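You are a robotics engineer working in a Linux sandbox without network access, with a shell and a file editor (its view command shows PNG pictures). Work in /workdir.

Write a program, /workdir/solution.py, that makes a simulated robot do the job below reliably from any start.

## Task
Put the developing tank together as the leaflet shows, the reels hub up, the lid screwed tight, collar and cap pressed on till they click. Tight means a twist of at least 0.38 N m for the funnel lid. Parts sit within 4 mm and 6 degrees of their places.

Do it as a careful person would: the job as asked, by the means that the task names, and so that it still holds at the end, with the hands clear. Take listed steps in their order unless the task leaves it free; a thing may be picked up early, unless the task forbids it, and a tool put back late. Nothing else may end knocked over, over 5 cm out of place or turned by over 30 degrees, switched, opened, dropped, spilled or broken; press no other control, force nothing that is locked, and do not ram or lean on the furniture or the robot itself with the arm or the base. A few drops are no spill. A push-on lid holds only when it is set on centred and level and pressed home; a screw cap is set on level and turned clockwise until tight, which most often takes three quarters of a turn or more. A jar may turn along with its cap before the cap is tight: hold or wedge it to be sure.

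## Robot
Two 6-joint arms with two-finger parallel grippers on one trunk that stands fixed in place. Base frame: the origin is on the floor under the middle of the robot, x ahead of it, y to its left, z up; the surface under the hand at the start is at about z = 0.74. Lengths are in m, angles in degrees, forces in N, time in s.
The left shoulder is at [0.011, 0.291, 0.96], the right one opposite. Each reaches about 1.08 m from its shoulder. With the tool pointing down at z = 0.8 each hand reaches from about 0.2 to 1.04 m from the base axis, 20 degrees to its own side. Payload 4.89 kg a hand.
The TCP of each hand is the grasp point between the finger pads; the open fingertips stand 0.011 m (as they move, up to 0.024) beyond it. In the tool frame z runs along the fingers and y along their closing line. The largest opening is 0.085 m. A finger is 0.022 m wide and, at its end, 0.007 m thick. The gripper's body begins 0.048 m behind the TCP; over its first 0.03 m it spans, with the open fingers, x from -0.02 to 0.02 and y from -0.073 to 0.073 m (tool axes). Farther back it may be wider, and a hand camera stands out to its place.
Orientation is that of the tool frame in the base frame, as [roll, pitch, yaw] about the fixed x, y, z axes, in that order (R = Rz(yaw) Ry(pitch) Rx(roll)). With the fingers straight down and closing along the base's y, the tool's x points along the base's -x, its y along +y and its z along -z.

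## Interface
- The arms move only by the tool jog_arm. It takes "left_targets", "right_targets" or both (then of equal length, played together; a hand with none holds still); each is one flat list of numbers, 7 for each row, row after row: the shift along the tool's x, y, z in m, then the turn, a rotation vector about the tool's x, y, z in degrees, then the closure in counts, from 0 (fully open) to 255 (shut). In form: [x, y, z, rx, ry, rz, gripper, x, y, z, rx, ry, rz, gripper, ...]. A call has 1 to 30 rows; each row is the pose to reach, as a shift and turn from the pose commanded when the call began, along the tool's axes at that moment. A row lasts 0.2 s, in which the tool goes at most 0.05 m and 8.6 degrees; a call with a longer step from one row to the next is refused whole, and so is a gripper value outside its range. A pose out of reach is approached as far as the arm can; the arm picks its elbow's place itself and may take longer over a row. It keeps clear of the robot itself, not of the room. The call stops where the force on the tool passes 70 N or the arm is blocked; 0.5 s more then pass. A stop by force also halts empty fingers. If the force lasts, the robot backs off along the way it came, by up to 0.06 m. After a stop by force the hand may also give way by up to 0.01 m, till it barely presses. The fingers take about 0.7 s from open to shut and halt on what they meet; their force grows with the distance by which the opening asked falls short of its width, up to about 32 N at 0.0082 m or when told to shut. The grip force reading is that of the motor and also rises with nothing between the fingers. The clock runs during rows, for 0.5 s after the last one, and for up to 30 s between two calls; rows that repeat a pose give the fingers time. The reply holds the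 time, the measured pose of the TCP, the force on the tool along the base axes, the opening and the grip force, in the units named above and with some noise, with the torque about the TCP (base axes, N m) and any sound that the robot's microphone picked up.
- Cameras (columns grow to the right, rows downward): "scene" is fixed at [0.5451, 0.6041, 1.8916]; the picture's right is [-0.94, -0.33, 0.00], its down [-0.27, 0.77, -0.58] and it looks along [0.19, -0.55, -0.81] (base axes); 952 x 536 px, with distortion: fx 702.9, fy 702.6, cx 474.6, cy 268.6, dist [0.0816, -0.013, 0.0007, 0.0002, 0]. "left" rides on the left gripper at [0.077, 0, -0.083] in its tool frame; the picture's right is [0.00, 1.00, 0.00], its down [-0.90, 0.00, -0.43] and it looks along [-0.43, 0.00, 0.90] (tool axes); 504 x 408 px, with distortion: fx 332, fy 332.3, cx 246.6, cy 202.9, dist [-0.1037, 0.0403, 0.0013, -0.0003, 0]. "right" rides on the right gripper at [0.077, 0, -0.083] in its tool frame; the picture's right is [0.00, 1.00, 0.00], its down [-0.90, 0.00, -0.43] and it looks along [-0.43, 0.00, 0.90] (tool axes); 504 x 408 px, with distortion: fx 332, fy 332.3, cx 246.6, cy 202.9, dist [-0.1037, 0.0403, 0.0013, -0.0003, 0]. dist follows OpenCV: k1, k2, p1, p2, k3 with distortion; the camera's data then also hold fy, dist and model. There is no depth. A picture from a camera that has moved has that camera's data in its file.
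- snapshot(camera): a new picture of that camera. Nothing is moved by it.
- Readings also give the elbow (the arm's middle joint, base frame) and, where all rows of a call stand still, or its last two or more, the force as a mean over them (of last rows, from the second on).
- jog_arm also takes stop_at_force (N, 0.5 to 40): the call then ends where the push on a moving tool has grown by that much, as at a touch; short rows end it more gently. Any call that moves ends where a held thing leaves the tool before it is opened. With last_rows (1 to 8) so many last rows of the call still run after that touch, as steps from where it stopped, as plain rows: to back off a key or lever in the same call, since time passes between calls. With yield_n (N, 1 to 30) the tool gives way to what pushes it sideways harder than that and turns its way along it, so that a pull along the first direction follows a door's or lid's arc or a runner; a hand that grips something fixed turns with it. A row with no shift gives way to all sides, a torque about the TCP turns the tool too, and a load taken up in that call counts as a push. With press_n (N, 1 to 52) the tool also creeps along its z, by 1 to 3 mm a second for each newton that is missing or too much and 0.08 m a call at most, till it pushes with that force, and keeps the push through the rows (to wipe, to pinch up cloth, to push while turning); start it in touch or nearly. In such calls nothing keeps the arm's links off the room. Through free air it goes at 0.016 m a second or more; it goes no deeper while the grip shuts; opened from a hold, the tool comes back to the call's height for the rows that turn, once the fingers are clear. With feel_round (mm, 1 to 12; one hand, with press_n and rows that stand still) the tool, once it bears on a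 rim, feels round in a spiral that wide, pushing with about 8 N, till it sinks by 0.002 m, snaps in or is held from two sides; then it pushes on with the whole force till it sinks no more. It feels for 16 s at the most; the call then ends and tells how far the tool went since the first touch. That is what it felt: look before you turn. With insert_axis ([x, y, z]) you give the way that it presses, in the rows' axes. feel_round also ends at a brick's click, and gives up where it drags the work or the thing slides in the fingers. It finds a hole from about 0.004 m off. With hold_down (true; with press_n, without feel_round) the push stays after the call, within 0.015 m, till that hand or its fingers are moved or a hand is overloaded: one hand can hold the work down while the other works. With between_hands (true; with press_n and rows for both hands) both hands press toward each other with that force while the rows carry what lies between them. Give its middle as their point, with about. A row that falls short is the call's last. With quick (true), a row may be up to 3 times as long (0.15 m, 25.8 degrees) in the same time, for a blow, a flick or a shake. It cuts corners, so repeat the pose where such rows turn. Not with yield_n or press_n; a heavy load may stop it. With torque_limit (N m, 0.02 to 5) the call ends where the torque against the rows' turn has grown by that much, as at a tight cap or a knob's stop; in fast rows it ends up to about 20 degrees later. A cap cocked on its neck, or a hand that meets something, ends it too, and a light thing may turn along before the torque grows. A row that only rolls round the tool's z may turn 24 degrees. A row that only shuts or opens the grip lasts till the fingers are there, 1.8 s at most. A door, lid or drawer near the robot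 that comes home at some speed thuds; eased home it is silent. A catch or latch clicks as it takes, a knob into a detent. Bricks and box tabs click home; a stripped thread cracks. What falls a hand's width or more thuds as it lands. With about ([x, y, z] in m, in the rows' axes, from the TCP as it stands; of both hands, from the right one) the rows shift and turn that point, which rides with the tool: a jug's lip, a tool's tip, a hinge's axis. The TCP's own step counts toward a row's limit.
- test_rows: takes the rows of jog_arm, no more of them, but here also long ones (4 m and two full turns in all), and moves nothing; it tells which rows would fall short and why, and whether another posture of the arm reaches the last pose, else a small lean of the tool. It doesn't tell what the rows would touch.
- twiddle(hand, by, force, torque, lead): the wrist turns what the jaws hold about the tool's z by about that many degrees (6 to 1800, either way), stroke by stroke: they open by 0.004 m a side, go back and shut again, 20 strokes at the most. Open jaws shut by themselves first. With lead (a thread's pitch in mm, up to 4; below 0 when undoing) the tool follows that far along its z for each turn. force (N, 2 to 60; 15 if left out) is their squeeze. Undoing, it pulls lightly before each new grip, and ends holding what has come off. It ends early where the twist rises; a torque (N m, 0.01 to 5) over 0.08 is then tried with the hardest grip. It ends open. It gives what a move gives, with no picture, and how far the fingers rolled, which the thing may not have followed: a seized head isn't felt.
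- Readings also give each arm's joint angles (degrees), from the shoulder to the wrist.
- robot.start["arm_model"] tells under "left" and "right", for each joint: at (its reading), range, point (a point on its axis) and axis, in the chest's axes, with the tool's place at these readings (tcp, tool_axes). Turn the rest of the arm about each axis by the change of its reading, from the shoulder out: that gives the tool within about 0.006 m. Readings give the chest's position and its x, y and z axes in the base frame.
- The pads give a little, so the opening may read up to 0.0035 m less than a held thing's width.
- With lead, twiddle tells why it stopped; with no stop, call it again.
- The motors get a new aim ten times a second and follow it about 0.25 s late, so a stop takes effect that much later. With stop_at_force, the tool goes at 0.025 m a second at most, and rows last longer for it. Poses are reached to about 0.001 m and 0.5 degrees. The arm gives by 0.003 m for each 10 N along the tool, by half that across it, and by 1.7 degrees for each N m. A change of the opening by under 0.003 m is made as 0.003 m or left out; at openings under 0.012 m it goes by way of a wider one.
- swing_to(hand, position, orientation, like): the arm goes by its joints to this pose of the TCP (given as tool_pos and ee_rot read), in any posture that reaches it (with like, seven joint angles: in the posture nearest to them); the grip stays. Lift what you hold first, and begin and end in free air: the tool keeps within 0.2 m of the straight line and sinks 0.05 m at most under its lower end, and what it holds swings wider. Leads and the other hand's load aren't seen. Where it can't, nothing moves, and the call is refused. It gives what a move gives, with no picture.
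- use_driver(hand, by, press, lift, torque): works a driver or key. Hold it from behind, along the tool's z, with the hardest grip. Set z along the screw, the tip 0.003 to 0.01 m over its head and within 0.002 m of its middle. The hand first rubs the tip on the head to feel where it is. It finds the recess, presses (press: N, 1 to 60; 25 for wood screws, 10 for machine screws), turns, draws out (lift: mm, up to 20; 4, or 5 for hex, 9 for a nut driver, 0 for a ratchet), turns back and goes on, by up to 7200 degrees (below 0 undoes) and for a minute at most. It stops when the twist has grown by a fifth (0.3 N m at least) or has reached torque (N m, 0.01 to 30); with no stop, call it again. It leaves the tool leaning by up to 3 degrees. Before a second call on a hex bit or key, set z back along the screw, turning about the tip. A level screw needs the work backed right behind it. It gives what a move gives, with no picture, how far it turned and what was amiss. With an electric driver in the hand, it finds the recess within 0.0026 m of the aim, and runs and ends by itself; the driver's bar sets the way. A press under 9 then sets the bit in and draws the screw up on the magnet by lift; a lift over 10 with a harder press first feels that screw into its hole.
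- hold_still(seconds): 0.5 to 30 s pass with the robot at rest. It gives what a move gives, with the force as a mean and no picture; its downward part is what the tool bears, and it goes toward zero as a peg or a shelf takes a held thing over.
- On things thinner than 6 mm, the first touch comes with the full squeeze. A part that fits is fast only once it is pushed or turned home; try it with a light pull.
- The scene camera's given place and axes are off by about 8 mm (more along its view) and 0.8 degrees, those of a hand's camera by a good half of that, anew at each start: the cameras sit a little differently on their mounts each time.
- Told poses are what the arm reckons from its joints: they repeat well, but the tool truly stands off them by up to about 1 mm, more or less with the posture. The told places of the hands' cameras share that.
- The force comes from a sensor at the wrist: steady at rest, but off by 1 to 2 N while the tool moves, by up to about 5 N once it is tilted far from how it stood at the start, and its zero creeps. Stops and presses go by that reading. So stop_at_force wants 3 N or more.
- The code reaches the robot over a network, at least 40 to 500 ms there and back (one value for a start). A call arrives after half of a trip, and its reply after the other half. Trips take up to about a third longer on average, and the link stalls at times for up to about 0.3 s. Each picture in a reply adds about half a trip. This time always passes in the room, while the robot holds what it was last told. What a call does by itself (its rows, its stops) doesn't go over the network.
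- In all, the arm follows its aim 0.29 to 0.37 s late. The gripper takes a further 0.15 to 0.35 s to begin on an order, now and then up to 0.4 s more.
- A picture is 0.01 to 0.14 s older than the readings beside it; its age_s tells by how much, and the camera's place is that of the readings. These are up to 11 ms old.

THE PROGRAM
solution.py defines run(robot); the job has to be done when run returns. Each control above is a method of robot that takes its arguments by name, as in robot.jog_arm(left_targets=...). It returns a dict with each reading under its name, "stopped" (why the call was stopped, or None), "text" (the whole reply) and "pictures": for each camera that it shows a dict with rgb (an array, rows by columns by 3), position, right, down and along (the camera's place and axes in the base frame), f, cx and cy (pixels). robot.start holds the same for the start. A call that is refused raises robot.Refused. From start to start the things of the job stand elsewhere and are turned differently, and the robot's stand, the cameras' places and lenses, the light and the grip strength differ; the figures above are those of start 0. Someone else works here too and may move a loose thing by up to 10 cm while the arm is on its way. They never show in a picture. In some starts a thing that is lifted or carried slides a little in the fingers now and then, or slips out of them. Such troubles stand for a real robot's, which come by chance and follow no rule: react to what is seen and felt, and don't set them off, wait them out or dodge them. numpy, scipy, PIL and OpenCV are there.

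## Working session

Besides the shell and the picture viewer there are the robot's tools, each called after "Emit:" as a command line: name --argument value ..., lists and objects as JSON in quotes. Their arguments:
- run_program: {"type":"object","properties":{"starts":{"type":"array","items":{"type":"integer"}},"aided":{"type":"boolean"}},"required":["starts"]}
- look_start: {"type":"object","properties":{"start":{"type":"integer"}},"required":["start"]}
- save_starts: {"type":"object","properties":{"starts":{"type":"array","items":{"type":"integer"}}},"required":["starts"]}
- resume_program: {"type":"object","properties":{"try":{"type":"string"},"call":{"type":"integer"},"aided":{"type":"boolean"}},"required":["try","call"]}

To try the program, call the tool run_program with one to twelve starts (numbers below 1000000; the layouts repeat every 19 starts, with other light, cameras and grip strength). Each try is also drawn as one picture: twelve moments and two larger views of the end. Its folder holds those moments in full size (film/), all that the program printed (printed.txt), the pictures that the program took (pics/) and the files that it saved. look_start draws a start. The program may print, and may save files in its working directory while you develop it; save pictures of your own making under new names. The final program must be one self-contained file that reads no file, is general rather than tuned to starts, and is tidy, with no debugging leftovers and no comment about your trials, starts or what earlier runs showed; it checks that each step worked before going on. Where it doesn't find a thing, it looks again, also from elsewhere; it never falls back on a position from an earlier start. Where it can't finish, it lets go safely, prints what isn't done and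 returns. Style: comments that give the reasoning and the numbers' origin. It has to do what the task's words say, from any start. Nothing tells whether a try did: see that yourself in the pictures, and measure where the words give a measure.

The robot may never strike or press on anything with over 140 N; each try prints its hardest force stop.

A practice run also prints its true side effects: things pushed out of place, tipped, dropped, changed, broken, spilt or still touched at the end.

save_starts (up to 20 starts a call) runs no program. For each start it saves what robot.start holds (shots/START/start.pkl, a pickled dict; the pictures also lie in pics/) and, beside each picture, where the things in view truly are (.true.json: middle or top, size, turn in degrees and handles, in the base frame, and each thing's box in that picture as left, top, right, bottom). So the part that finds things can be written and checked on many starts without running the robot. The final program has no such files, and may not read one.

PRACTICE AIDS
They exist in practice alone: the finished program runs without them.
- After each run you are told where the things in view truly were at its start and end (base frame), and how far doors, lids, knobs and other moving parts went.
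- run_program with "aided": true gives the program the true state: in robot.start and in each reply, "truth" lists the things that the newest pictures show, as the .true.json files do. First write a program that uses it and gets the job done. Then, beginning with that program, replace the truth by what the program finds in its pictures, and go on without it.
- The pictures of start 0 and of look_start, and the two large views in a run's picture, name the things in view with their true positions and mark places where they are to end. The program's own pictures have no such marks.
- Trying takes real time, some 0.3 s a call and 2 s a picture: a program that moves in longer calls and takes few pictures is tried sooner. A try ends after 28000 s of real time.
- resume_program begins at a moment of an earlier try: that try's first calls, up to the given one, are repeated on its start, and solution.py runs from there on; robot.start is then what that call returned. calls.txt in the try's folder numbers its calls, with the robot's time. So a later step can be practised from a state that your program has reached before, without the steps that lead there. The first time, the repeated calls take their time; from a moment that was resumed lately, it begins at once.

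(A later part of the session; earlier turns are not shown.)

```bash
cd /workdir; cat dev/p5_job.py; cat dev/sab.py; cat dev/dbg.py; cat lg.sh sl.sh ed.py build.py
```

```text
# ---------------------------------------------------------------------------------- the job

class Step:
    """One step of the leaflet.  All heights are those of the part's foot over the table: seat is
    where it ends, release where the fingers let go, and touches where it may first meet something.
    opening frees the part without touching the tank.  rings are the edges that show it in its seat."""

    def __init__(self, kind, seat, release, touches, opening, rings):
        self.kind, self.seat, self.release, self.touches, self.opening = kind, seat, release, touches, opening
        self.rings, self.grip = rings, GRIPS[kind]
        self.hover = 0.012 + (0.176 if kind in ("rod", "cap") else 0.146)    # over the lid's neck or the rim


# The gripper's links would meet the tank's rim before the first reel is down, and the fingers
# don't fit into the lid's neck with the rod: these two slide the rest of the way, guided.
STEPS = [Step("column", 0.004, 0.004, [0.012, 0.004], 0.04, [(0.0085, 0.134, "deep", 1)]),
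         Step("reel", 0.008, 0.060, [0.146, 0.138], 0.043, [(0.0455, 0.0415, "deep", -1)]),
         Step("reel", 0.062, 0.062, [0.146, 0.138, 0.062], 0.043, SHAPES["reel"].rings),
         Step("collar", 0.116, 0.118, [0.138, 0.118], 0.046, [(0.0187, 0.0135, "yellow", 1), (0.0133, 0.0135, "yellow", -1)]),
         Step("lid", 0.132, 0.135, [0.146, 0.135], 0.07, [(0.0563, 0.0145, "red", 1), (0.0203, 0.044, "dark", 1)]),
         Step("rod", 0.105, 0.127, [0.176, 0.15, 0.14], 0.03, [(0.0096, 0.065, "deep", -1)]),
         Step("cap", 0.164, 0.1655, [0.176, 0.1655], 0.075, [(0.028, 0.0135, "red", -1)])]
TIGHT = 0.5     # N m: a third over the 0.38 asked, and under the 0.7 at which the fingers slip
HOLD_DOWN = 50  # N: so pressed, the tank holds on the table up to about 0.65 N m
GIVE = 0.0005   # m by which the arm and the fingers give for each N along the tool
WOUND = 160     # degrees of the wrist's last joint, from which its whole range is left for screwing


class Job(Bench):

    def serves(self, arm, step, place):
        """Whether an arm reaches over a tank at this place with the step's part upright."""
        height = TABLE + step.hover + step.grip.tip + tip_length(step.grip.width)
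        return arm.links(pose((*place[:2], height), 0))[1] <= 0.988

    def yaw_for(self, arm, roll):
        """The yaw over the tank at which the wrist's last joint stands at this angle."""
        return roll - arm.links(pose((*self.tank.p[:2], 0.95), 0))[2]

    def fetch(self, step):
        """Get the step's part upright into a hand that reaches the tank, and return that arm."""
        for arm in self.arms:
            if arm.load:
                if arm.load.kind == step.kind and abs(upright_pitch(arm.load.axis)) < 5 and self.serves(arm, step, self.tank.p):
                    return arm
                self.put_away(arm)

        def serving():
            return [arm for arm in self.arms if self.serves(arm, step, self.tank.p)]

        def ways(part, room):
            """The lid is best taken as it will be set on, so that the wrist needn't turn on the way."""
            return [(cost - 0.2 * (arm in self.busy) + (step.kind == "lid") * abs(yaw - self.yaw_for(arm, WOUND)) / 600,
                     yaw, arm, part) for arm in serving() for cost, yaw, _ in room.grasps(arm, part, step.grip, [0])]

        def worth(places):
            reach = np.min([np.linalg.norm(places - arm.base[:2], axis=1) for arm in serving()], axis=0)
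            return -0.3 * np.linalg.norm(places - part.p[:2], axis=1) - 10 * np.maximum(reach - 0.87, 0)

        for _ in range(6):
            if not serving():
                self.relay(self.tank, lambda places: -3 * np.linalg.norm(places - self.tank.p[:2], axis=1),
                           lambda there, _: any(self.serves(arm, STEPS[0], there.p + [0.008, 0, 0]) for arm in self.arms))
                continue
            parts = [p for p in self.loose if p.kind == step.kind]
            direct = [way for part in parts if part.upright() for way in ways(part, self.room(part))]
            if direct:
                _, yaw, arm, part = min(direct, key=lambda way: way[0])
                self.pick(arm, part, step.grip, yaw, 0)
                return arm
            part = min(parts, key=lambda p: np.linalg.norm(p.p - self.tank.p))
            self.relay(part, worth, ways)
        raise Setback("no hand reaches both the " + step.kind + " and the tank")

    def aim_at_tank(self, arm, step):
        """Look past the load at the tank, and return the pose that holds it over its place.  The
        tank shows best some 95 mm to one side and a little towards the camera; there the load is
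        kept clear of its rim, and if possible over bare table."""
        hazard, looks = self.room().hazard(arm.load), []
        distance = max(0.094, arm.load.shape.radius + 0.056)
        for roll in range(WOUND, -100 if step.kind == "lid" else -WOUND, -15):
            yaw = self.yaw_for(arm, roll)
            for side in (1, -1):
                foot = self.tank.p + UP * (step.hover + 0.03) - distance * tool_axes(yaw, 0) @ [0.43, side * 0.9, 0]
                q = self.carrying(arm.load, foot, yaw)
                rows = max(abs(yaw - arm.plan[3]) / 7.5, np.linalg.norm((q - arm.plan)[:2]) / 0.04)
                cost = rows * hazard[cell(np.linspace(arm.plan[:2], foot[:2], 30))].mean() + 3 * hazard[cell(foot[:2])]
                looks.append((cost + 200 * max(arm.links(q)[1] - 0.992, 0) + (step.kind == "lid" and roll < 130), q))
        look = min(looks, key=lambda look: look[0])[1]
        self.travel(arm, Room.within_reach(arm, look))
        view = self.spot(arm, self.tank)
        centre = self.tank.p
        if step.kind in ("reel", "collar"):
            column = self.fitted[0]
            seen = sight(column, view, self.besides(column), outline=False)
            note('column top', (seen.part.p - column.p) * 1e3, (seen.part.p - self.tank.p) * 1e3, round(seen.shown, 2), round(seen.quality(), 2))
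            if seen.shown > 0.5 and seen.quality() > 0.6:
                column.p = seen.part.p
            centre = column.p
        return self.carrying(arm.load, np.r_[centre[:2], TABLE + step.hover], look[3])

    def insert(self, arm, step):
        """Bring the load to its place; the fingers stay on it."""
        over = self.aim_at_tank(arm, step)
        if not arm.reaches(over) or abs(over[4]) > 5:
            raise Setback("the " + step.kind + " has to be gripped anew")
        arm.follow([Room.within_reach(arm, q) for q in between(arm.plan, over + [0, 0, 0.015, 0, 0])] + [over])
        arm.heard = ""
        slides = step.release > step.seat + 0.005
        if not self.lower(arm, step.touches, step.release - (0 if slides else 0.004), step.release + (0.006 if step.kind == "column" else 0.003)):
            arm.follow([over + [0, 0, 0.005, 0, 0]])
            raise Setback("the " + step.kind + " caught on the way in")

    def ease(self, arm):
        """Draw the hand up till it no longer presses."""
        for _ in range(4):
            if arm.force[2] - arm.rest[0] > 3:
                arm.rise(GIVE * (arm.force[2] - arm.rest[0] - 1))

    def press_home(self, arm, part, step):
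        """Press a part on with the fingertips till it clicks; they straddle the column's top."""
        top = TABLE + step.release + part.shape.height + (0.003 if part.kind == "cap" else 0)
        for force in (35, 50):
            if "snap" not in arm.heard:
                arm.follow([pose((*part.p[:2], top + 0.004 + tip_length(0.03)), arm.plan[3])])
                arm.grip(0.03)
                arm.jog([arm.aim] * 8, press_n=force)
                note('pressed', part.kind, round(arm.p[2] - tip_length(0.03) - top, 4), arm.heard)
                self.ease(arm)
                arm.grip(0.036)
        if "snap" not in arm.heard:
            raise Setback("the " + part.kind + " didn't click")

    def screw(self, arm, lid):
        """Turn the lid clockwise about its own axis.  The hand presses the tank onto the table, so
        that it can't turn along: lightly while the thread takes, then hard."""
        held = arm.own(Part("lid", np.r_[lid.p[:2], arm.p[2] - 0.04]))

        def turn_by(angle, pace, force, **limit):
            if arm.force[2] - arm.rest[0] < 0.8 * force:
                arm.jog([arm.aim] * 6, press_n=force)
            foot, angle = held.moved(*arm.aim).p, min(angle, arm.links(arm.pose)[2] + 168)
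            path = [self.carrying(held, foot, arm.pose[3] - a) for a in np.linspace(0, angle, int(angle / pace) + 2)[1:]]
            arm.jog([(q[:3], tool_axes(q[3], q[4])) for q in path], press_n=force, **limit)
            self.place(self.tank, np.r_[held.moved(arm.p, arm.R).p[:2], TABLE])
            return arm.torque[2] - arm.rest[1]

        twist, seated = turn_by(45, 7.5, 12), False
        for _ in range(16):
            if arm.links(arm.pose)[2] < -160:
                self.regrip(arm, held)
            if not seated:
                twist = turn_by(170, 6, HOLD_DOWN, torque_limit=0.12)
                seated = bool(arm.stopped) or twist > 0.2
                continue
            # Past the seat the twist grows by 0.027 N m a degree.  A stop by torque comes late and
            # turns the hand back, so the rest goes in steps, with a reading after each.
            twist = turn_by(np.clip((TIGHT + 0.04 - twist) / 0.027, 2, 6), 2, HOLD_DOWN)
            if twist >= TIGHT:
                note('tight', twist)
                return
        raise GiveUp("the lid didn't come tight")

    def regrip(self, arm, held):
        """Let go of the lid, wind the wrist back and take it again."""
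        self.ease(arm)
        foot = held.moved(arm.p, arm.R).p + 0.001 * UP
        arm.grip(0.06)
        arm.follow([self.carrying(held, foot, yaw) for yaw in np.linspace(arm.pose[3], self.yaw_for(arm, WOUND), 45)])
        arm.grip(0)

    def fasten(self, arm, step):
        """Let go of the part in its seat, screwed or pressed on if it is one of those."""
        if arm.load:
            self.astray = self.unload(arm, TABLE + step.seat)
        try:
            if step.kind == "lid":
                self.screw(arm, self.astray)
        finally:
            self.ease(arm)
            arm.grip(step.opening)
        if step.kind in ("collar", "cap"):
            self.press_home(arm, self.astray, step)

    def over_tank(self, arm, step):
        """Draw the hand out, and yield views of the tank from up to three sides."""
        height = TABLE + max(0.205, step.seat + SHAPES[step.kind].height + 0.06)
        arm.rise(max(height - arm.plan[2], 0.02))
        roll = arm.links(arm.plan)[2]
        for more in (0, 90, 180):
            q = pose((*self.tank.p[:2], arm.plan[2]), self.yaw_for(arm, roll - np.copysign(more, roll)))
            if more or np.linalg.norm((q - arm.plan)[:2]) > 0.015:
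                arm.follow([Room.within_reach(arm, q) for q in between(arm.plan, q)])
            yield self.look(arm)

    def seated(self, step, view):
        """Whether the view shows the stray part in its seat, to about 3 mm.  Its rings then show at
        0.4 or more, and by chance at up to 0.2."""
        part = self.astray
        mark = self.mark(self.tank) if part.kind != "lid" else Part("lid", self.tank.p + step.seat * UP)
        others = [p for p in self.besides(mark) if p is not part]
        seen = sight(mark, view, others + [part] * (part.kind != "lid"), 0.007, np.eye(3) if part.kind == "lid" else LEVEL)
        note('inspect', part.kind, 'tank', (seen.part.p - mark.p) * 1e3, round(seen.shown, 2), round(seen.quality(), 2))
        note_truth()
        if seen.shown > 0.2 and seen.quality() > 0.5 and abs(seen.part.p[2] - mark.p[2]) < 0.006:
            self.place(self.tank, self.tank.p + (seen.part.p - mark.p) * [1, 1, 0])
        self.place(part, self.tank.p + step.seat * UP)
        tries = [Edges(part.moved(z * UP, np.eye(3)), view, self.besides(), rings=step.rings, outline=False) for z in (-0.002, 0.001, 0.004)]
        clarity = max([edges.match(view, 0.002 * edges.per_metre)[1] for edges in tries if len(edges.uv) > 8], default=0)
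        note('   clarity', part.kind, round(clarity, 2))
        return clarity > 0.3

    def recover(self, step):
        """Find the part that has got away.  If that is the step's part and it has fallen into its
        seat, return the arm that is ready to go on with it."""
        arm = self.busy[0]
        if arm.dropped():
            self.astray = self.unload(arm)
        part = self.astray
        if not part:
            return None
        if part.kind == step.kind and np.linalg.norm((arm.p - self.tank.p)[:2]) < 0.08 + part.shape.radius:
            views = []
            for view in self.over_tank(arm, step):
                views.append(view)
                if self.seated(step, view):
                    return self.resume(arm, step)
        arm.rise(0.02)
        arm.grip(FULL_OPEN)
        self.loose.append(part)
        self.astray = None
        self.refind(arm, part)
        return None

    def resume(self, arm, step):
        arm.grip(step.opening)
        if step.kind == "lid":
            lid, self.astray = self.astray, None
            lid.p[2] = TABLE + step.release
            self.loose.append(lid)
            self.grasp(arm, lid, step.grip, self.yaw_for(arm, WOUND), 0)
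        return arm

    def do(self, step):
        for attempt in range(16):
            self.whim = np.random.default_rng(attempt) if attempt > 1 else None
            try:
                arm = self.recover(step)
                if not arm:
                    arm = self.fetch(step)
                    self.insert(arm, step)
                self.fasten(arm, step)
                if not any(self.seated(step, view) for view in self.over_tank(arm, step)):
                    raise Setback("the " + step.kind + " isn't seen in its place")
                self.fitted.append(self.astray)
                self.astray = None
                return
            except Setback as trouble:
                print("Trying again:", trouble)
                note('SETBACK', trouble)
        raise GiveUp("the " + step.kind + " could not be fitted")

    def leave(self):
        """Put down what a hand still holds, and draw both arms back."""
        for arm in self.arms:
            for _ in range(3):
                try:
                    if arm.dropped():
                        self.unload(arm)
                    if arm.load:
                        self.put_away(arm)
                    self.park(arm)
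                except (GiveUp, Setback, self.robot.Refused) as trouble:
                    print("While drawing back:", trouble)


def run(robot):
    job = Job(robot)
    try:
        job.survey()
        for step in STEPS:
            note('STEP', step.kind)
            job.do(step)
        print("The tank is put together.")
    except (GiveUp, Setback, robot.Refused) as trouble:
        print("Stopped, because " + str(trouble) + ". Not fitted:", ", ".join(step.kind for step in STEPS[len(job.fitted):]))
    job.leave()
    finish_debug(job)


# ---- development only: lets go of the load at a random row of each step's first carry
MODE = 'any'
_plain = Spy.__getattr__
_S = dict(rng=None, n=None, step=None, job=None, phase='')
def _sab(s, name):
    call = _plain(s, name)
    if name != 'jog_arm' or not _S['job']: return call
    def jog(**k):
        job = _S['job']; key = [x for x in k if x.endswith('_targets')][0]; arm = job.arms[key[0] == 'r']
        live = arm.load and _S['n'] is not None and (MODE == 'any' or _S['phase'] == 'tank') and 'press_n' not in k
        rows = np.array(k[key]).reshape(-1, 7)
        if not live: return call(**k)
        if _S['n'] >= len(rows):
            _S['n'] -= len(rows); return call(**k)
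        n, _S['n'] = _S['n'], None
        rows = rows[:n + 3].copy(); rows[n:, 6] = counts(min(arm.hold.width + (0.012 if arm.hold.width < .05 else .02), FULL_OPEN))
        k[key] = [float(v) for r in rows for v in (*r[:6], int(r[6]))]
        r0 = call(**k); s.hold_still(seconds=0.5)
        near = job.tank is not None and np.linalg.norm((np.array(r0[arm.side + '_tool_pos']) - job.tank.p)[:2]) < .1 and 'stop_at_force' in k
        r = call(**{key: [0, 0, -0.02 * near, 0, 0, 0, int(rows[-1, 6]), 0, 0, -0.03 * near, 0, 0, 0, int(rows[-1, 6])]})
        r = call(**{key: [0, 0, 0, 0, 0, 0, 255]})
        s.hold_still(seconds=1.5)
        for cam in ('scene', arm.side):
            s.snapshot(camera=cam)
            T = [t for t in TRUTH if t['name'].split()[-1] == arm.load.kind]
            if T: break
        note('SAB', arm.load.kind, 'row', n, 'of', len(rows), 'hand', r0[arm.side + '_tool_pos'], 'tank', job.tank and job.tank.p, '->', [(t['centre'], t['foot_top_z'], t['tilt']) for t in T])
        r = dict(r); r['stopped'] = 'sabotage'; r[arm.side + '_opening'] = 0.0
        return r
    return jog
Spy.__getattr__ = _sab
_do, _aim = Job.do, Job.aim_at_tank
def _do2(self, step):
    if _S['rng'] is None: _S['rng'] = np.random.default_rng(int(abs(self.robot.start['pictures']['scene']['f']) * 1e4))
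    _S.update(job=self, phase='', n=int(_S['rng'].integers(0, 26 if MODE == 'any' else 9)))
    _do(self, step)
def _aim2(self, arm, step):
    q = _aim(self, arm, step); _S['phase'] = 'tank'; return q
Job.do, Job.aim_at_tank = _do2, _aim2

import pickle
np.set_printoptions(precision=2, suppress=True, linewidth=200)
LOG = open('log.txt', 'a', buffering=1)
KEPT, TRUTH, CALLS, SEEN = [], [], [0], {}
def note(*a): print(*a, file=LOG)
def log(a, o):
    note('    #%d' % CALLS[0], a.side[0], '%.4f %.4f %.4f %.1f %.1f' % tuple(a.pose), 'F', a.force, 'T', a.torque, 'op', a.opening, o or '', short(a.stopped or ''), a.heard)
class Spy:
    def __init__(s, robot): s.r = robot; s.start = robot.start; s.Refused = robot.Refused
    def __getattr__(s, name):
        def call(**k):
            r = getattr(s.r, name)(**k); CALLS[0] += 1
            if name == 'snapshot':
                s.pic = r['pictures'][k['camera']]; TRUTH[:] = r.get('truth') or []
                for t in TRUTH:
                    n = t['name'].split()[-1]; c = np.array(t['centre']); old = SEEN.setdefault(n, [])
                    if old and min(np.linalg.norm(c - o) for o in old) > .004 and (t['foot_top_z'][0] < .7425 or t['tilt'] > 5) and (n != 'reel' or len(old) > 1): note('  MOVED', n, c.tolist(), 'tilt', t['tilt'], 'from', min(old, key=lambda o: np.linalg.norm(c - o)).tolist())
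                    old.append(c)
            return r
        return call
def keep_view(view, arm):
    KEPT.append(dict(side=arm.side, pic=arm.robot.pic, p=arm.p, R=arm.R, opening=arm.opening, truth=list(TRUTH), mount=arm.mount.copy(), call=CALLS[0],
                     at=arm.camera_at, axes=arm.camera_axes, load=arm.load and (arm.load.kind, arm.load.p, arm.load.axis)))
    note('    view', len(KEPT) - 1, '#%d' % CALLS[0])
def truth_error(part):
    c = part.p + part.axis * (part.shape.height + .002) / 2
    t = [t for t in TRUTH if t['name'].split()[-1] == part.kind]
    if not t: return ''
    t = min(t, key=lambda t: np.linalg.norm(t['centre'] - c))
    return 'ERR %s tilt %s' % ((c - t['centre']) * 1e3, t['tilt'])
def note_truth():
    T = [t for t in TRUTH if t['name'].split()[-1] == 'tank']
    if T: note('  truth', [(t['name'].split()[-1], list(((np.array(t['centre']) - T[0]['centre'])[:2] * 1e3).round().astype(int).tolist()), t['foot_top_z'][0], t['tilt']) for t in TRUTH if np.linalg.norm((np.array(t['centre']) - T[0]['centre'])[:2]) < .04])
def finish_debug(job):
    pickle.dump(KEPT, open('views.pkl', 'wb')); np.save('ground.npy', job.ground)
def short(t): return t.replace('stopped in ', '').replace('the force on the tool changed by as much as was asked', 'touch').split('; the commanded')[0][:150]
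#!/bin/bash
# lg.sh run [from-pattern] [n] [all]
f=runs/$1/log.txt; grep -v "^    view " $f | awk -v p="${2:-STEP}" '$0~p{f=1} f' | { if [ -z "$4" ]; then grep -v -E "^    #.*op [0-9.]+ (\{'stop_at_force': 5.0\})? *(snap)? *$"; else cat; fi; } | sed -e "s/{'stop_at_force': \([0-9.]*\)}/saf\1/" -e 's/  */ /g' | cut -c1-200 | head -${3:-200}
#!/bin/bash
# sl.sh runprefix : sabotage outcomes and setbacks
for d in runs/$1*; do echo "== ${d#runs/}"; grep -E "^(SAB|SETBACK|relay|refound|perched)" $d/log.txt | grep -v "SETBACK.*slipped" | sed -e 's/  */ /g' -e 's/row //' | cut -c1-190; done
def sub(f,a,b,n=1):
    f='/workdir/dev/'+dict(p1='p1_arm',p2='p2_see',p2b='p2b_find',p3='p3_plan',p4='p4_bench',p5='p5_job').get(f,f)+'.py'
    s=open(f).read(); assert s.count(a)>=1,(f,a); open(f,'w').write(s.replace(a,b,n))
def cut(f,a,b,new):
    """replace from the start of a up to the start of b"""
    f='/workdir/dev/'+dict(p1='p1_arm',p2='p2_see',p2b='p2b_find',p3='p3_plan',p4='p4_bench',p5='p5_job').get(f,f)+'.py'
    s=open(f).read(); i=s.index(a); j=s.index(b,i) if b else len(s); open(f,'w').write(s[:i]+new+s[j:])
import sys,re
P=['p1_arm','p2_see','p2b_find','p3_plan','p4_bench','p5_job']
src=[open(f'/workdir/dev/{p}.py').read() for p in P]
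if 'final' in sys.argv:
    s=''.join(src)
    s=''.join(l for l in s.splitlines(True) if not re.match(r'\s+(note|log|keep_view|note_truth|finish_debug)\(',l))
else:
    s=src[0]+open('/workdir/dev/dbg.py').read()+''.join(src[1:])
    s=s.replace('job = Job(robot)','job = Job(Spy(robot))')
    s=s.replace('def run(robot):','def run(robot):\n    try:\n        run0(robot)\n    finally:\n        pickle.dump(KEPT, open("views.pkl", "wb"))\n\n\ndef run0(robot):')
    for a in sys.argv[1:]: s+=open(a).read()
open('/workdir/solution.py','w').write(s)
compile(s,'s','exec'); print(len(s.splitlines()),'lines')
```

```bash
cd /workdir; ./sl.sh 022_start5; ./lg.sh 022_start5 "STEP lid" 70 all
```

```text
== 022_start5
relay column right 0 20 20 [ 0.91 -0.23 0.74] [0. 0. 1.]
SAB column 0 of 3 hand [0.9446, -0.1553, 0.9554] tank [0.76 0.02 0.74] -> [([0.912, -0.217, 0.76], [0.713, 0.808], 97)]
refound column [-1.57 -5.58 27.8 ] [-0.55 -0.83 -0.12] ERR [-0.56 0.68 0.07] tilt 97
relay column right -123.38942542336225 -45 52 [ 0.91 -0.23 0.74] [0. 0. 1.]
SAB reel 6 of 9 hand [0.7643, 0.022, 0.9435] tank [0.76 0.02 0.74] -> [([0.906, 0.343, 0.767], [0.74, 0.794], 0), ([0.765, 0.021, 0.775], [0.748, 0.802], 0)]
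SAB reel 7 of 10 hand [0.7651, 0.022, 0.9425] tank [0.76 0.02 0.74] -> [([0.765, 0.022, 0.829], [0.802, 0.856], 0), ([0.765, 0.021, 0.775], [0.748, 0.802], 0)]
relay collar right 45 30 30 [0.82 0.16 0.74] [0. 0. 1.]
SAB collar 2 of 5 hand [0.8182, 0.1597, 0.7665] tank [0.76 0.02 0.74] -> [([0.826, 0.155, 0.747], [0.74, 0.753], 0)]
refound collar [ 1.53 -0.7 0. ] [0. 0. 1.] ERR [-0.27 -0.09 1.2 ] tilt 0
refound tank [-0.43 0.54 0. ] [0. 0. 1.] ERR [-0.54 -0.12 -0.35] tilt 0
SETBACK the tank wasn't seen where it had been
SAB lid 8 of 9 hand [0.7215, -0.0824, 0.9682] tank [0.77 0.02 0.74] -> [([0.703, -0.088, 0.762], [0.74, 0.784], 0)]
refound lid [ -63.24 -107.8 -132. ] [0. 0. 1.] ERR [-1.2 1.74 0.85] tilt 0
STEP lid
 #195 l 0.5500 0.5497 1.0999 -0.1 0.1 F [ 0.3 -0.1 0.2] T [0.02 0.05 0. ] op 0.0356 snap
 #196 r 0.8014 -0.1636 0.8793 165.0 0.3 F [-0.1 0.4 0.9] T [-0.07 -0.04 0.02] op 0.0752 
 #197 r 0.8036 -0.1626 0.8409 165.0 -0.3 F [0. 0. 0.3] T [-0.02 -0.02 0.01] op 0.0752 
spot lid [ 1.17 -0.52 0. ] 1.0 0.82 ERR [ 0.87 -0.1 0.85] tilt 0
 #199 r 0.8044 -0.1627 0.7803 165.0 -0.3 F [0.5 0.4 0.8] T [-0.09 0.05 0. ] op 0.0752 saf5.0 
 #200 r 0.8044 -0.1626 0.7805 165.0 -0.3 F [0.6 0.3 0.9] T [-0.08 0.05 0. ] op 0.0476 
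gripped lid 0.0476 [0.28 0.52 0. ] 0.75 0.69 ERR [1.33 0.08 0.85] tilt 0
 #202 r 0.8043 -0.1634 0.7999 165.0 0.0 F [ 0.1 0.8 -0.7] T [-0.1 -0.02 0. ] op 0.0476 
 MOVED lid [0.703, -0.088, 0.762] tilt 0 from [0.803, -0.162, 0.762]
SAB lid row 8 of 9 hand [0.7215, -0.0824, 0.9682] tank [0.77 0.02 0.74] -> [([0.703, -0.088, 0.762], [0.74, 0.784], 0)]
 #208 r 0.7215 -0.0825 0.9682 183.0 -0.3 F [0.2 0.3 0.2] T [-0.06 0. 0. ] op 0.0 sabotage 
SETBACK the lid slipped out of the fingers
 #209 r 0.7219 -0.0823 0.9892 183.0 -0.3 F [-0.1 0.6 -0.2] T [-0.07 -0.04 -0.03] op 0.0 
 #210 r 0.7649 0.0216 0.9877 189.1 -0.0 F [0.2 0.1 0.1] T [-0.03 0.01 -0.02] op 0.0 
inspect lid tank [0. 0. 0.] 0.79 0.02
 truth [('tank', [0, 0], 0.74, 0), ('column', [1, -1], 0.744, 0), ('reel', [1, -1], 0.802, 0), ('reel', [0, -1], 0.748, 0), ('collar', [1, -1], 0.856, 0)]
 clarity lid 0.03
 #212 r 0.7652 0.0217 0.9884 99.1 -0.1 F [0.2 0.8 0.5] T [-0.13 0.04 -0.02] op 0.0 
inspect lid tank [ 3.8 -4.76 -8.09] 0.82 0.1
 truth [('tank', [0, 0], 0.74, 0), ('column', [1, -1], 0.744, 0), ('reel', [1, -1], 0.802, 0), ('reel', [0, -1], 0.748, 0), ('collar', [1, -1], 0.856, 0)]
 clarity lid 0.04
 #214 r 0.7653 0.0216 0.9882 9.0 0.1 F [0.4 0.8 0.2] T [-0.11 0.01 0. ] op 0.0 
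inspect lid tank [-4.74 -3.35 -6.91] 0.81 0.1
 truth [('tank', [0, 0], 0.74, 0), ('column', [1, -1], 0.744, 0), ('reel', [1, -1], 0.802, 0), ('reel', [0, -1], 0.748, 0), ('collar', [1, -1], 0.856, 0)]
 clarity lid 0.03
 #216 r 0.7653 0.0218 1.0081 9.0 0.1 F [-0.2 0.4 0.2] T [-0.08 -0.03 -0.03] op 0.0 
 #217 r 0.7653 0.0218 1.0082 9.0 -0.0 F [0. 0.6 0.1] T [-0.1 -0.01 -0.03] op 0.0852 
 #218 r 0.7652 0.0209 1.0597 9.0 -0.0 F [-0.2 0.3 0. ] T [-0.03 -0.04 -0.03] op 0.0852 
refound lid [ -63.24 -107.8 -132. ] [0. 0. 1.] ERR [-1.2 1.74 0.85] tilt 0
 #220 r 0.7020 -0.0866 0.8414 89.9 0.1 F [0.5 0.3 0.6] T [-0.06 0.06 0.01] op 0.0752 
spot lid [ 0.41 -1.99 0. ] 1.0 0.82 ERR [-0.78 -0.25 0.85] tilt 0
 #222 r 0.7027 -0.0878 0.7803 89.9 0.1 F [0.2 0.7 0.7] T [-0.1 0. -0.03] op 0.0752 saf5.0 
 #223 r 0.7026 -0.0878 0.7803 89.9 0.1 F [-0.3 0.4 1. ] T [-0.05 0.04 -0.01] op 0.0476 
gripped lid 0.0476 [ 0.54 -0.78 0. ] 0.74 0.57 ERR [-0. -1.03 0.85] tilt 0
 #225 r 0.6963 -0.0991 0.7838 89.9 0.1 F [ 0.6 0.4 -0.3] T [-0.06 0.07 -0.02] op 0.0476 saf8.0 
 #226 r 0.6957 -0.0990 0.8044 89.9 0.1 F [ 0.9 0.2 -0.7] T [ 0. 0.11 -0.03] op 0.0476 
 #227 r 0.6520 0.0089 0.9680 123.0 -0.1 F [ 0.4 -0.1 -0.1] T [-0.01 0.06 -0.02] op 0.0476 
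load lid 0.0476 [ 0.51 0. -0.22] tilt -0.7 0.75 0.71 was ERR [ 1.17 -0.88 0.56] tilt 0
 now ERR [ 1.29 -1.09 0.78] tilt 0
spot tank [-0.28 -0.75 0. ] 0.31 0.85 ERR [-0.24 -1.2 -0.35] tilt 0
 #229 r 0.7635 0.0212 0.9383 122.9 0.7 F [-0.1 0.5 0.1] T [-0.08 -0.05 0. ] op 0.0476 
 #230 r 0.7631 0.0224 0.9157 122.9 0.5 F [0.3 1.2 1.4] T [-0.21 0.01 -0.01] op 0.0476 saf4.0 row 12 (right hand): touch 
lowered lid 0.1353 0.138 [0.3 1.2 1.4]
 #231 r 0.7630 0.0226 0.9156 122.9 0.4 F [ 1.1 2.2 11.1] T [-0.24 0.12 -0.01] op 0.0476 {'press_n': 12} 
 #232 r 0.7641 0.0230 0.9149 78.0 0.5 F [-2.7 0.6 11.7] T [-0.08 0.13 0.06] op 0.0476 {'press_n': 12} 
 #233 r 0.7641 0.0234 0.9139 77.8 0.7 F [-5.9 -3.2 49.3] T [-0.25 0.61 -0.03] op 0.0476 {'press_n': 50} 
 #234 r 0.7655 0.0237 0.9132 25.1 0.5 F [0.3 0.1 4.1] T [-0.17 0.05 -0.08] op 0.0476 {'press_n': 50, 'torque_limit': 0.12} row 10 (right hand): the torque grew by the amount asked 
 #235 r 0.7655 0.0239 0.9130 25.4 0.7 F [-4.7 -2.4 48.9] T [-0.35 0.65 -0.06] op 0.0476 {'press_n': 50} 
 #236 r 0.7657 0.0240 0.9129 19.5 0.8 F [-5.3 -2.3 49.2] T [-0.36 0.58 0.1 ] op 0.0476 {'press_n': 50} 
 #237 r 0.7659 0.0242 0.9129 13.7 0.6 F [-7.1 -3.6 48.6] T [-0.09 0.46 0.1 ] op 0.0476 {'press_n': 50} 
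 #238 r 0.7662 0.0243 0.9128 7.7 0.6 F [-5.2 -1.7 48. ] T [-0.03 0.5 0.09] op 0.0476 {'press_n': 50} 
 #239 r 0.7664 0.0244 0.9127 1.4 0.6 F [-5. -1.3 48. ] T [-0.11 0.48 0.08] op 0.0476 {'press_n': 50} 
 #240 r 0.7668 0.0245 0.9127 -4.4 0.5 F [-4.7 -1.4 48.3] T [-0.11 0.54 0.1 ] op 0.0476 {'press_n': 50} 
 #241 r 0.7670 0.0246 0.9127 -10.3 0.5 F [-5.2 -1.7 48.2] T [-0.08 0.52 0.06] op 0.0476 {'press_n': 50} 
 #242 r 0.7672 0.0246 0.9126 -16.4 0.4 F [-5.1 0. 49. ] T [-0.02 0.17 0.08] op 0.0476 {'press_n': 50} 
 #243 r 0.7672 0.0246 0.9125 -22.4 0.5 F [-2.9 1.1 49.4] T [-0.1 0.6 0.07] op 0.0476 {'press_n': 50} 
 #244 r 0.7673 0.0245 0.9124 -28.2 0.5 F [-4.3 0.1 49.1] T [0.11 0.42 0.07] op 0.0476 {'press_n': 50} 
 #245 r 0.7674 0.0244 0.9123 -34.5 0.5 F [-3.4 0.5 51. ] T [-0.06 0.57 0.1 ] op 0.0476 {'press_n': 50} 
 #246 r 0.7675 0.0244 0.9122 -40.3 0.5 F [-1.7 2.1 48.9] T [0.18 0.48 0.11] op 0.0476 {'press_n': 50} 
 #247 r 0.7676 0.0244 0.9122 -46.2 0.5 F [-1.4 2.8 48.5] T [0.13 0.47 0.09] op 0.0476 {'press_n': 50} 
 #248 r 0.7677 0.0243 0.9121 -52.5 0.5 F [-1.1 2.5 49.1] T [0.2 0.47 0.08] op 0.0476 {'press_n': 50} 
 #249 r 0.7677 0.0242 0.9120 -58.2 0.4 F [-0.9 3.1 49.1] T [0.12 0.47 0.1 ] op 0.0476 {'press_n': 50} 
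 #250 r 0.7677 0.0241 0.9120 -64.6 0.5 F [ 0.9 2.5 49. ] T [0.11 0.45 0.1 ] op 0.0476 {'press_n': 50} 
 #251 r 0.7675 0.0240 0.9124 -64.8 0.5 F [2.3 1.1 9.4] T [ 0.62 -0.22 -0.1 ] op 0.0476 
 #252 r 0.7668 0.0229 0.9342 -64.6 1.3 F [ 0.2 0.7 -3.6] T [-0.08 -0.01 -0.01] op 0.0476 
 #253 r 0.7667 0.0231 0.9352 -64.6 1.3 F [-0.2 0.2 0.1] T [-0.03 -0.08 -0.02] op 0.0696 
 #254 r 0.5513 -0.5512 1.0970 0.0 0.2 F [0.1 0.5 0. ] T [-0.06 0. -0.02] op 0.0696 
```

```bash
cd /workdir; ls runs/022_start5 runs/022_start5/film; cat runs/022_start5/printed.txt; tail -5 runs/022_start5/calls.txt | cut -c1-300
```

```text
runs/022_start5:
calls.txt
film
film.png
ground.npy
log.txt
pics
printed.txt
solution.py
views.pkl

runs/022_start5/film:
00_0s.png
01_26s.png
02_54s.png
03_90s.png
04_111s.png
05_148s.png
06_226s.png
07_278s.png
08_336s.png
09_410s.png
10_493s.png
11_586s.png
Trying again: the column slipped out of the fingers
Trying again: the reel slipped out of the fingers
Trying again: the reel slipped out of the fingers
Trying again: the collar slipped out of the fingers
Trying again: the tank wasn't seen where it had been
Trying again: the lid slipped out of the fingers
Stopped, because the lid didn't come tight. Not fitted: lid, rod, cap
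250 575.9 s jog_arm
251 577.1 s jog_arm
252 578.4 s jog_arm
253 580.2 s jog_arm
254 585.7 s jog_arm
```

```bash
cd /workdir; ./lg.sh 022_start9 "STEP column" 60 all; cat runs/022_start9/printed.txt
```

```text
STEP column
 #23 r 0.5502 -0.5503 1.0990 0.0 0.2 F [0.8 0.6 0.1] T [-0.08 0.14 -0.01] op 0.0851 
 #24 l 0.6651 0.1303 0.9310 0.1 0.1 F [ 0.4 -0.2 0.1] T [0.02 0.08 0. ] op 0.0493 
spot column [-0.57 0.56 0. ] 1.0 0.88 ERR [-0.48 0.51 -0.5 ] tilt 0
 #26 l 0.6654 0.1303 0.8727 0.1 0.1 F [-0.1 0.2 0.2] T [-0.02 0.01 0.01] op 0.0493 saf5.0 
 #27 l 0.6653 0.1303 0.8728 0.1 -0.0 F [0.1 0.1 0.5] T [0.01 0.08 0. ] op 0.0248 
gripped column 0.0248 [0.33 0.34 0. ] 0.75 0.61 ERR [-0.15 0.64 -0.5 ] tilt 0
 #29 l 0.6653 0.1305 0.8927 0.1 -0.0 F [ 0. -0.1 -0.6] T [-0.02 0.03 -0.01] op 0.0248 
 MOVED column [0.865, 0.058, 0.76] tilt 97 from [0.666, 0.13, 0.807]
 MOVED rod [0.825, 0.046, 0.749] tilt 85 from [0.805, 0.062, 0.773]
SAB column row 8 of 11 hand [0.7894, 0.1299, 1.0606] tank [0.88 0.21 0.74] -> [([0.865, 0.058, 0.76], [0.718, 0.802], 97)]
 #35 l 0.7895 0.1302 1.0602 -41.4 -0.3 F [-0.3 0.1 0.1] T [-0.03 -0.04 0.01] op 0.0 sabotage 
SETBACK the column slipped out of the fingers
 #36 l 0.7895 0.1302 1.0796 -41.4 -0.3 F [-0.1 0. 0. ] T [-0.03 0.01 -0.02] op 0.0 
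 #37 l 0.7894 0.1303 1.0809 -41.4 -0.3 F [ 0.1 0.2 -0.2] T [-0.06 0.04 0. ] op 0.0851 
 #38 l 0.7896 0.1301 1.0603 -41.4 -0.3 F [0.2 0.1 0.4] T [-0.02 0.05 0.02] op 0.0851 
refound column [ 25.06 -29.05 27.8 ] [ 0.75 -0.65 -0.12] ERR [-0.75 -0.15 0.07] tilt 97
relay column left 138.82889978715414 -10 -10 [0.77 0.16 0.77] [-0.99 -0. -0.12]
 #40 l 0.8949 0.0307 0.9817 138.5 -10.1 F [ 0.3 -0.5 0.4] T [0.06 0.03 0. ] op 0.05 
 #41 l 0.8952 0.0307 0.8256 138.5 -10.2 F [0.1 0. 0.6] T [0.01 0.04 0. ] op 0.05 
spot column [-0.43 0.01 0. ] 0.81 0.69 ERR [-1.18 -0.12 0.07] tilt 97
 #43 l 0.9019 0.0248 0.7687 138.5 -10.2 F [ 0.5 -0.4 0.4] T [0.07 0.09 0.02] op 0.05 saf5.0 
 #44 l 0.9017 0.0237 0.7685 138.7 -10.2 F [ 0.2 -0.5 0.2] T [0.06 0.02 0.01] op 0.0241 
gripped column 0.0241 [ 0.74 -0.38 0. ] 0.35 0.76 ERR [-1.22 -1.39 0.07] tilt 97
 #46 l 0.9025 0.0279 0.7728 138.7 -9.8 F [ 0.3 -0.6 -0.5] T [0.09 0.02 0.03] op 0.0241 saf8.0 
 #47 l 0.9028 0.0279 0.7921 138.7 -9.8 F [ 0.1 -0.4 -0.6] T [0.05 0.02 0.02] op 0.0241 
 #48 l 0.6525 0.1548 0.7931 0.2 -10.1 F [-0.2 0.5 0.6] T [-0.07 0. 0.03] op 0.0241 
 MOVED column [0.703, 0.155, 0.784] tilt 97 from [0.666, 0.13, 0.807]
load column 0.0241 [ 75.2 0. -82.33] tilt -34.2 0.2 1.0 was ERR [-0.28 0.28 0.76] tilt 97
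 now ERR [-28.43 0.18 46.05] tilt 97
 #50 l 0.6642 0.1538 0.7882 0.1 -56.9 F [-3.7 3.2 9.7] T [-0.31 -1.08 0.36] op 0.0241 row 7 (left hand): the force on the tool passed its limit at 81 N (the readings are from after the stop) 
 #51 l 0.6624 0.1538 0.7895 -0.1 -57.3 F [-2.1 2.9 7.3] T [-0.28 -0.73 0.39] op 0.0241 saf4.0 row 1 (left hand): touch 
lowered column 0.0335 0.005 [-2.1 2.9 7.3]
 MOVED tank [0.896, 0.222, 0.813] tilt 0 from [0.878, 0.212, 0.813]
 MOVED column [0.704, 0.154, 0.777] tilt 82 from [0.703, 0.155, 0.784]
load column 0.0241 [0.86 0. 0.31] tilt -0.2 0.18 1.0 was ERR [ 0.51 0.04 21.41] tilt 82
 now ERR [-0.19 0.04 21.85] tilt 82
 #53 l 0.6627 0.1543 0.8091 -0.1 -57.7 F [1.4 3.7 0.1] T [-0.34 0.14 0.39] op 0.0241 
SETBACK something is in the way on the table
Trying again: the column slipped out of the fingers
Trying again: something is in the way on the table
Stopped, because there is no room to put the column down. Not fitted: column, reel, reel, collar, lid, rod, cap
While drawing back: there is no room to put the column down
While drawing back: there is no room to put the column down
While drawing back: there is no room to put the column down
```

View /workdir/runs/022_start9/film.png

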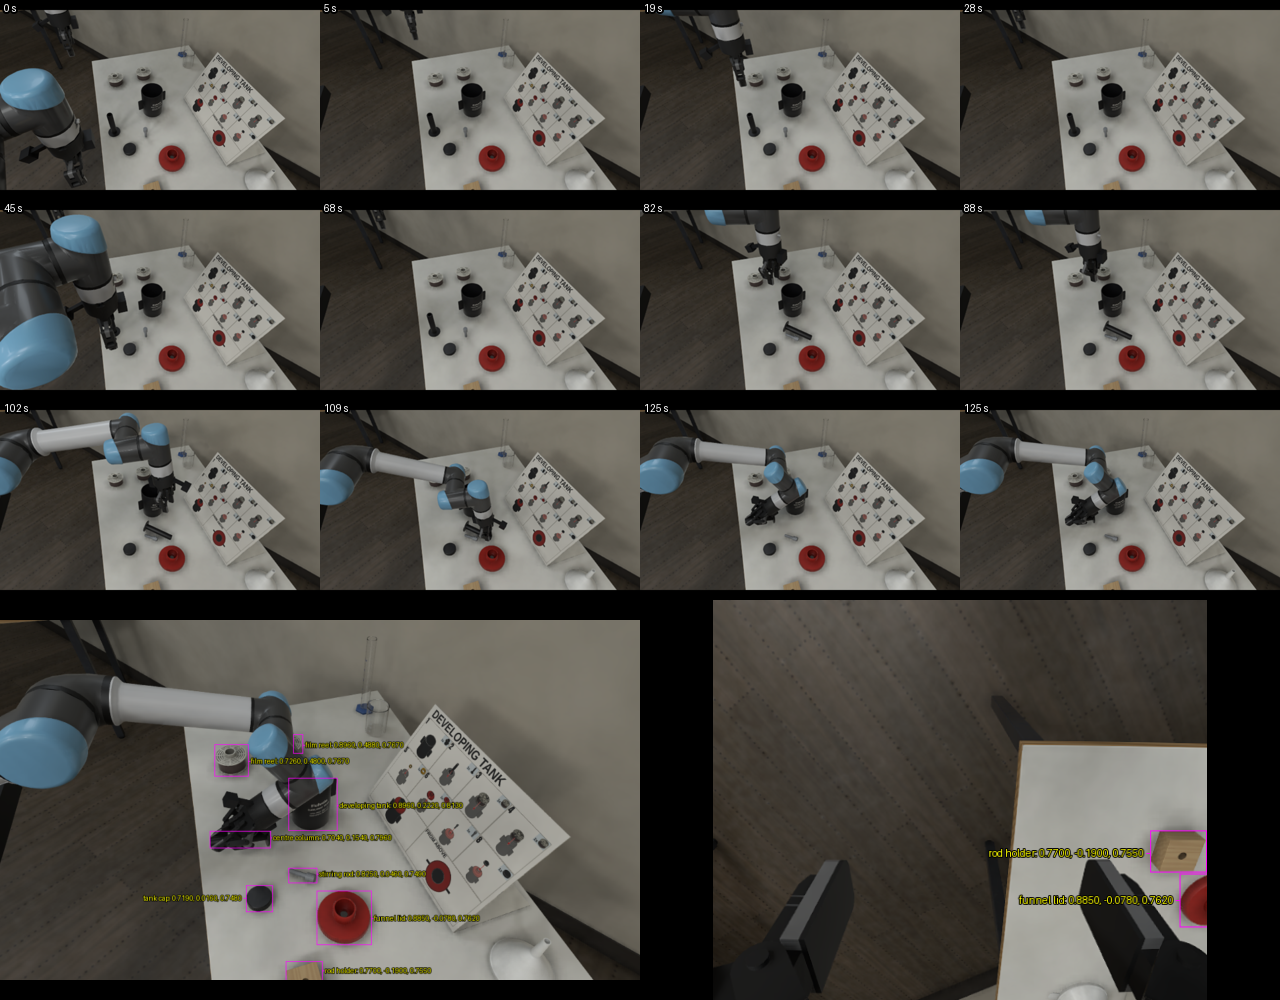

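```bash
cd /workdir; for d in runs/019* runs/020* runs/021*; do grep -B6 "^tight" $d/log.txt | grep -v view | awk '{ if ($1=="tight") printf("=> %.2f\n",$2); else { s=$0; sub(/.*T \[/,"",s); sub(/\].*/,"",s); n=split(s,a," "); printf("%s(%s%s) ", $6, a[n], ($0~/torque grew/)?"*":"") } }'; done; ./sl.sh 022_start1;  ./sl.sh 022_start4; ./sl.sh 022_start8
```

```text
121.6(0.09) 121.5(0.08) -48.3(0.1) -83.5(-0.03*) -83.3(-0.03) -88.4(0.57) => 0.57
128.0(0.04) -41.5(0.1) -76.8(-0.01*) -76.8(-0.01) -81.7(0.48) -83.8(0.55) => 0.55
== 022_start1
relay tank right 0 0 0 [ 0.69 -0.23 0.74] [0. 0. 1.]
relay column right 0 10 10 [ 0.91 -0.23 0.74] [0. 0. 1.]
SAB column 3 of 6 hand [0.9042, -0.2284, 0.8996] tank [ 0.69 -0.23 0.74] -> [([0.843, -0.332, 0.77], [0.738, 0.802], 90)]
refound column [-28.78 -43.14 27.8 ] [-0.46 -0.88 -0.12] ERR [ 5.51 2.74 -9.93] tilt 90
relay lid right -30 0 0 [ 0.93 -0.49 0.74] [0. 0. 1.]
relay column right 62.41305927075645 0 0 [ 0.86 -0.15 0.77] [ 0. 0.99 -0.12]
refound column [ 52.4 -142.15 0. ] [-0.52 -0.85 -0.12] ERR [-3.89 -3.26 -9.93] tilt 90
SETBACK the column wasn't seen where it had been
relay lid right -45 0 0 [ 0.75 -0.52 0.74] [0. 0. 1.]
relay column right -121.37483598416983 -45 52 [ 0.92 -0.41 0.74] [0. 0. 1.]
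== 022_start4
relay tank left 0 0 0 [0.9 0.32 0.74] [0. 0. 1.]
SAB tank 4 of 7 hand [0.8592, 0.1882, 0.9654] tank None -> [([0.901, 0.244, 0.791], [0.711, 0.872], 90)]
== 022_start8
SAB column 3 of 4 hand [0.7095, -0.0577, 1.0281] tank [ 0.71 -0.06 0.74] -> [([0.708, -0.056, 0.811], [0.744, 0.878], 0)]
SAB reel 4 of 7 hand [0.7081, -0.0562, 0.9486] tank [ 0.71 -0.05 0.74] -> [([0.859, 0.402, 0.767], [0.74, 0.794], 0), ([0.707, -0.056, 0.775], [0.748, 0.802], 0)]
SAB reel 2 of 5 hand [0.8587, 0.4029, 0.9942] tank [ 0.71 -0.06 0.74] -> [([0.881, 0.403, 0.767], [0.74, 0.794], 0), ([0.707, -0.056, 0.775], [0.748, 0.802], 0)]
refound reel [23.08 -0.15 0. ] [0. 0. 1.] ERR [0.62 0.79 0.5 ] tilt 0
SAB collar 0 of 3 hand [0.7106, -0.0566, 0.939] tank [ 0.71 -0.06 0.74] -> [([0.734, 0.097, 0.758], [0.732, 0.784], 90)]
```

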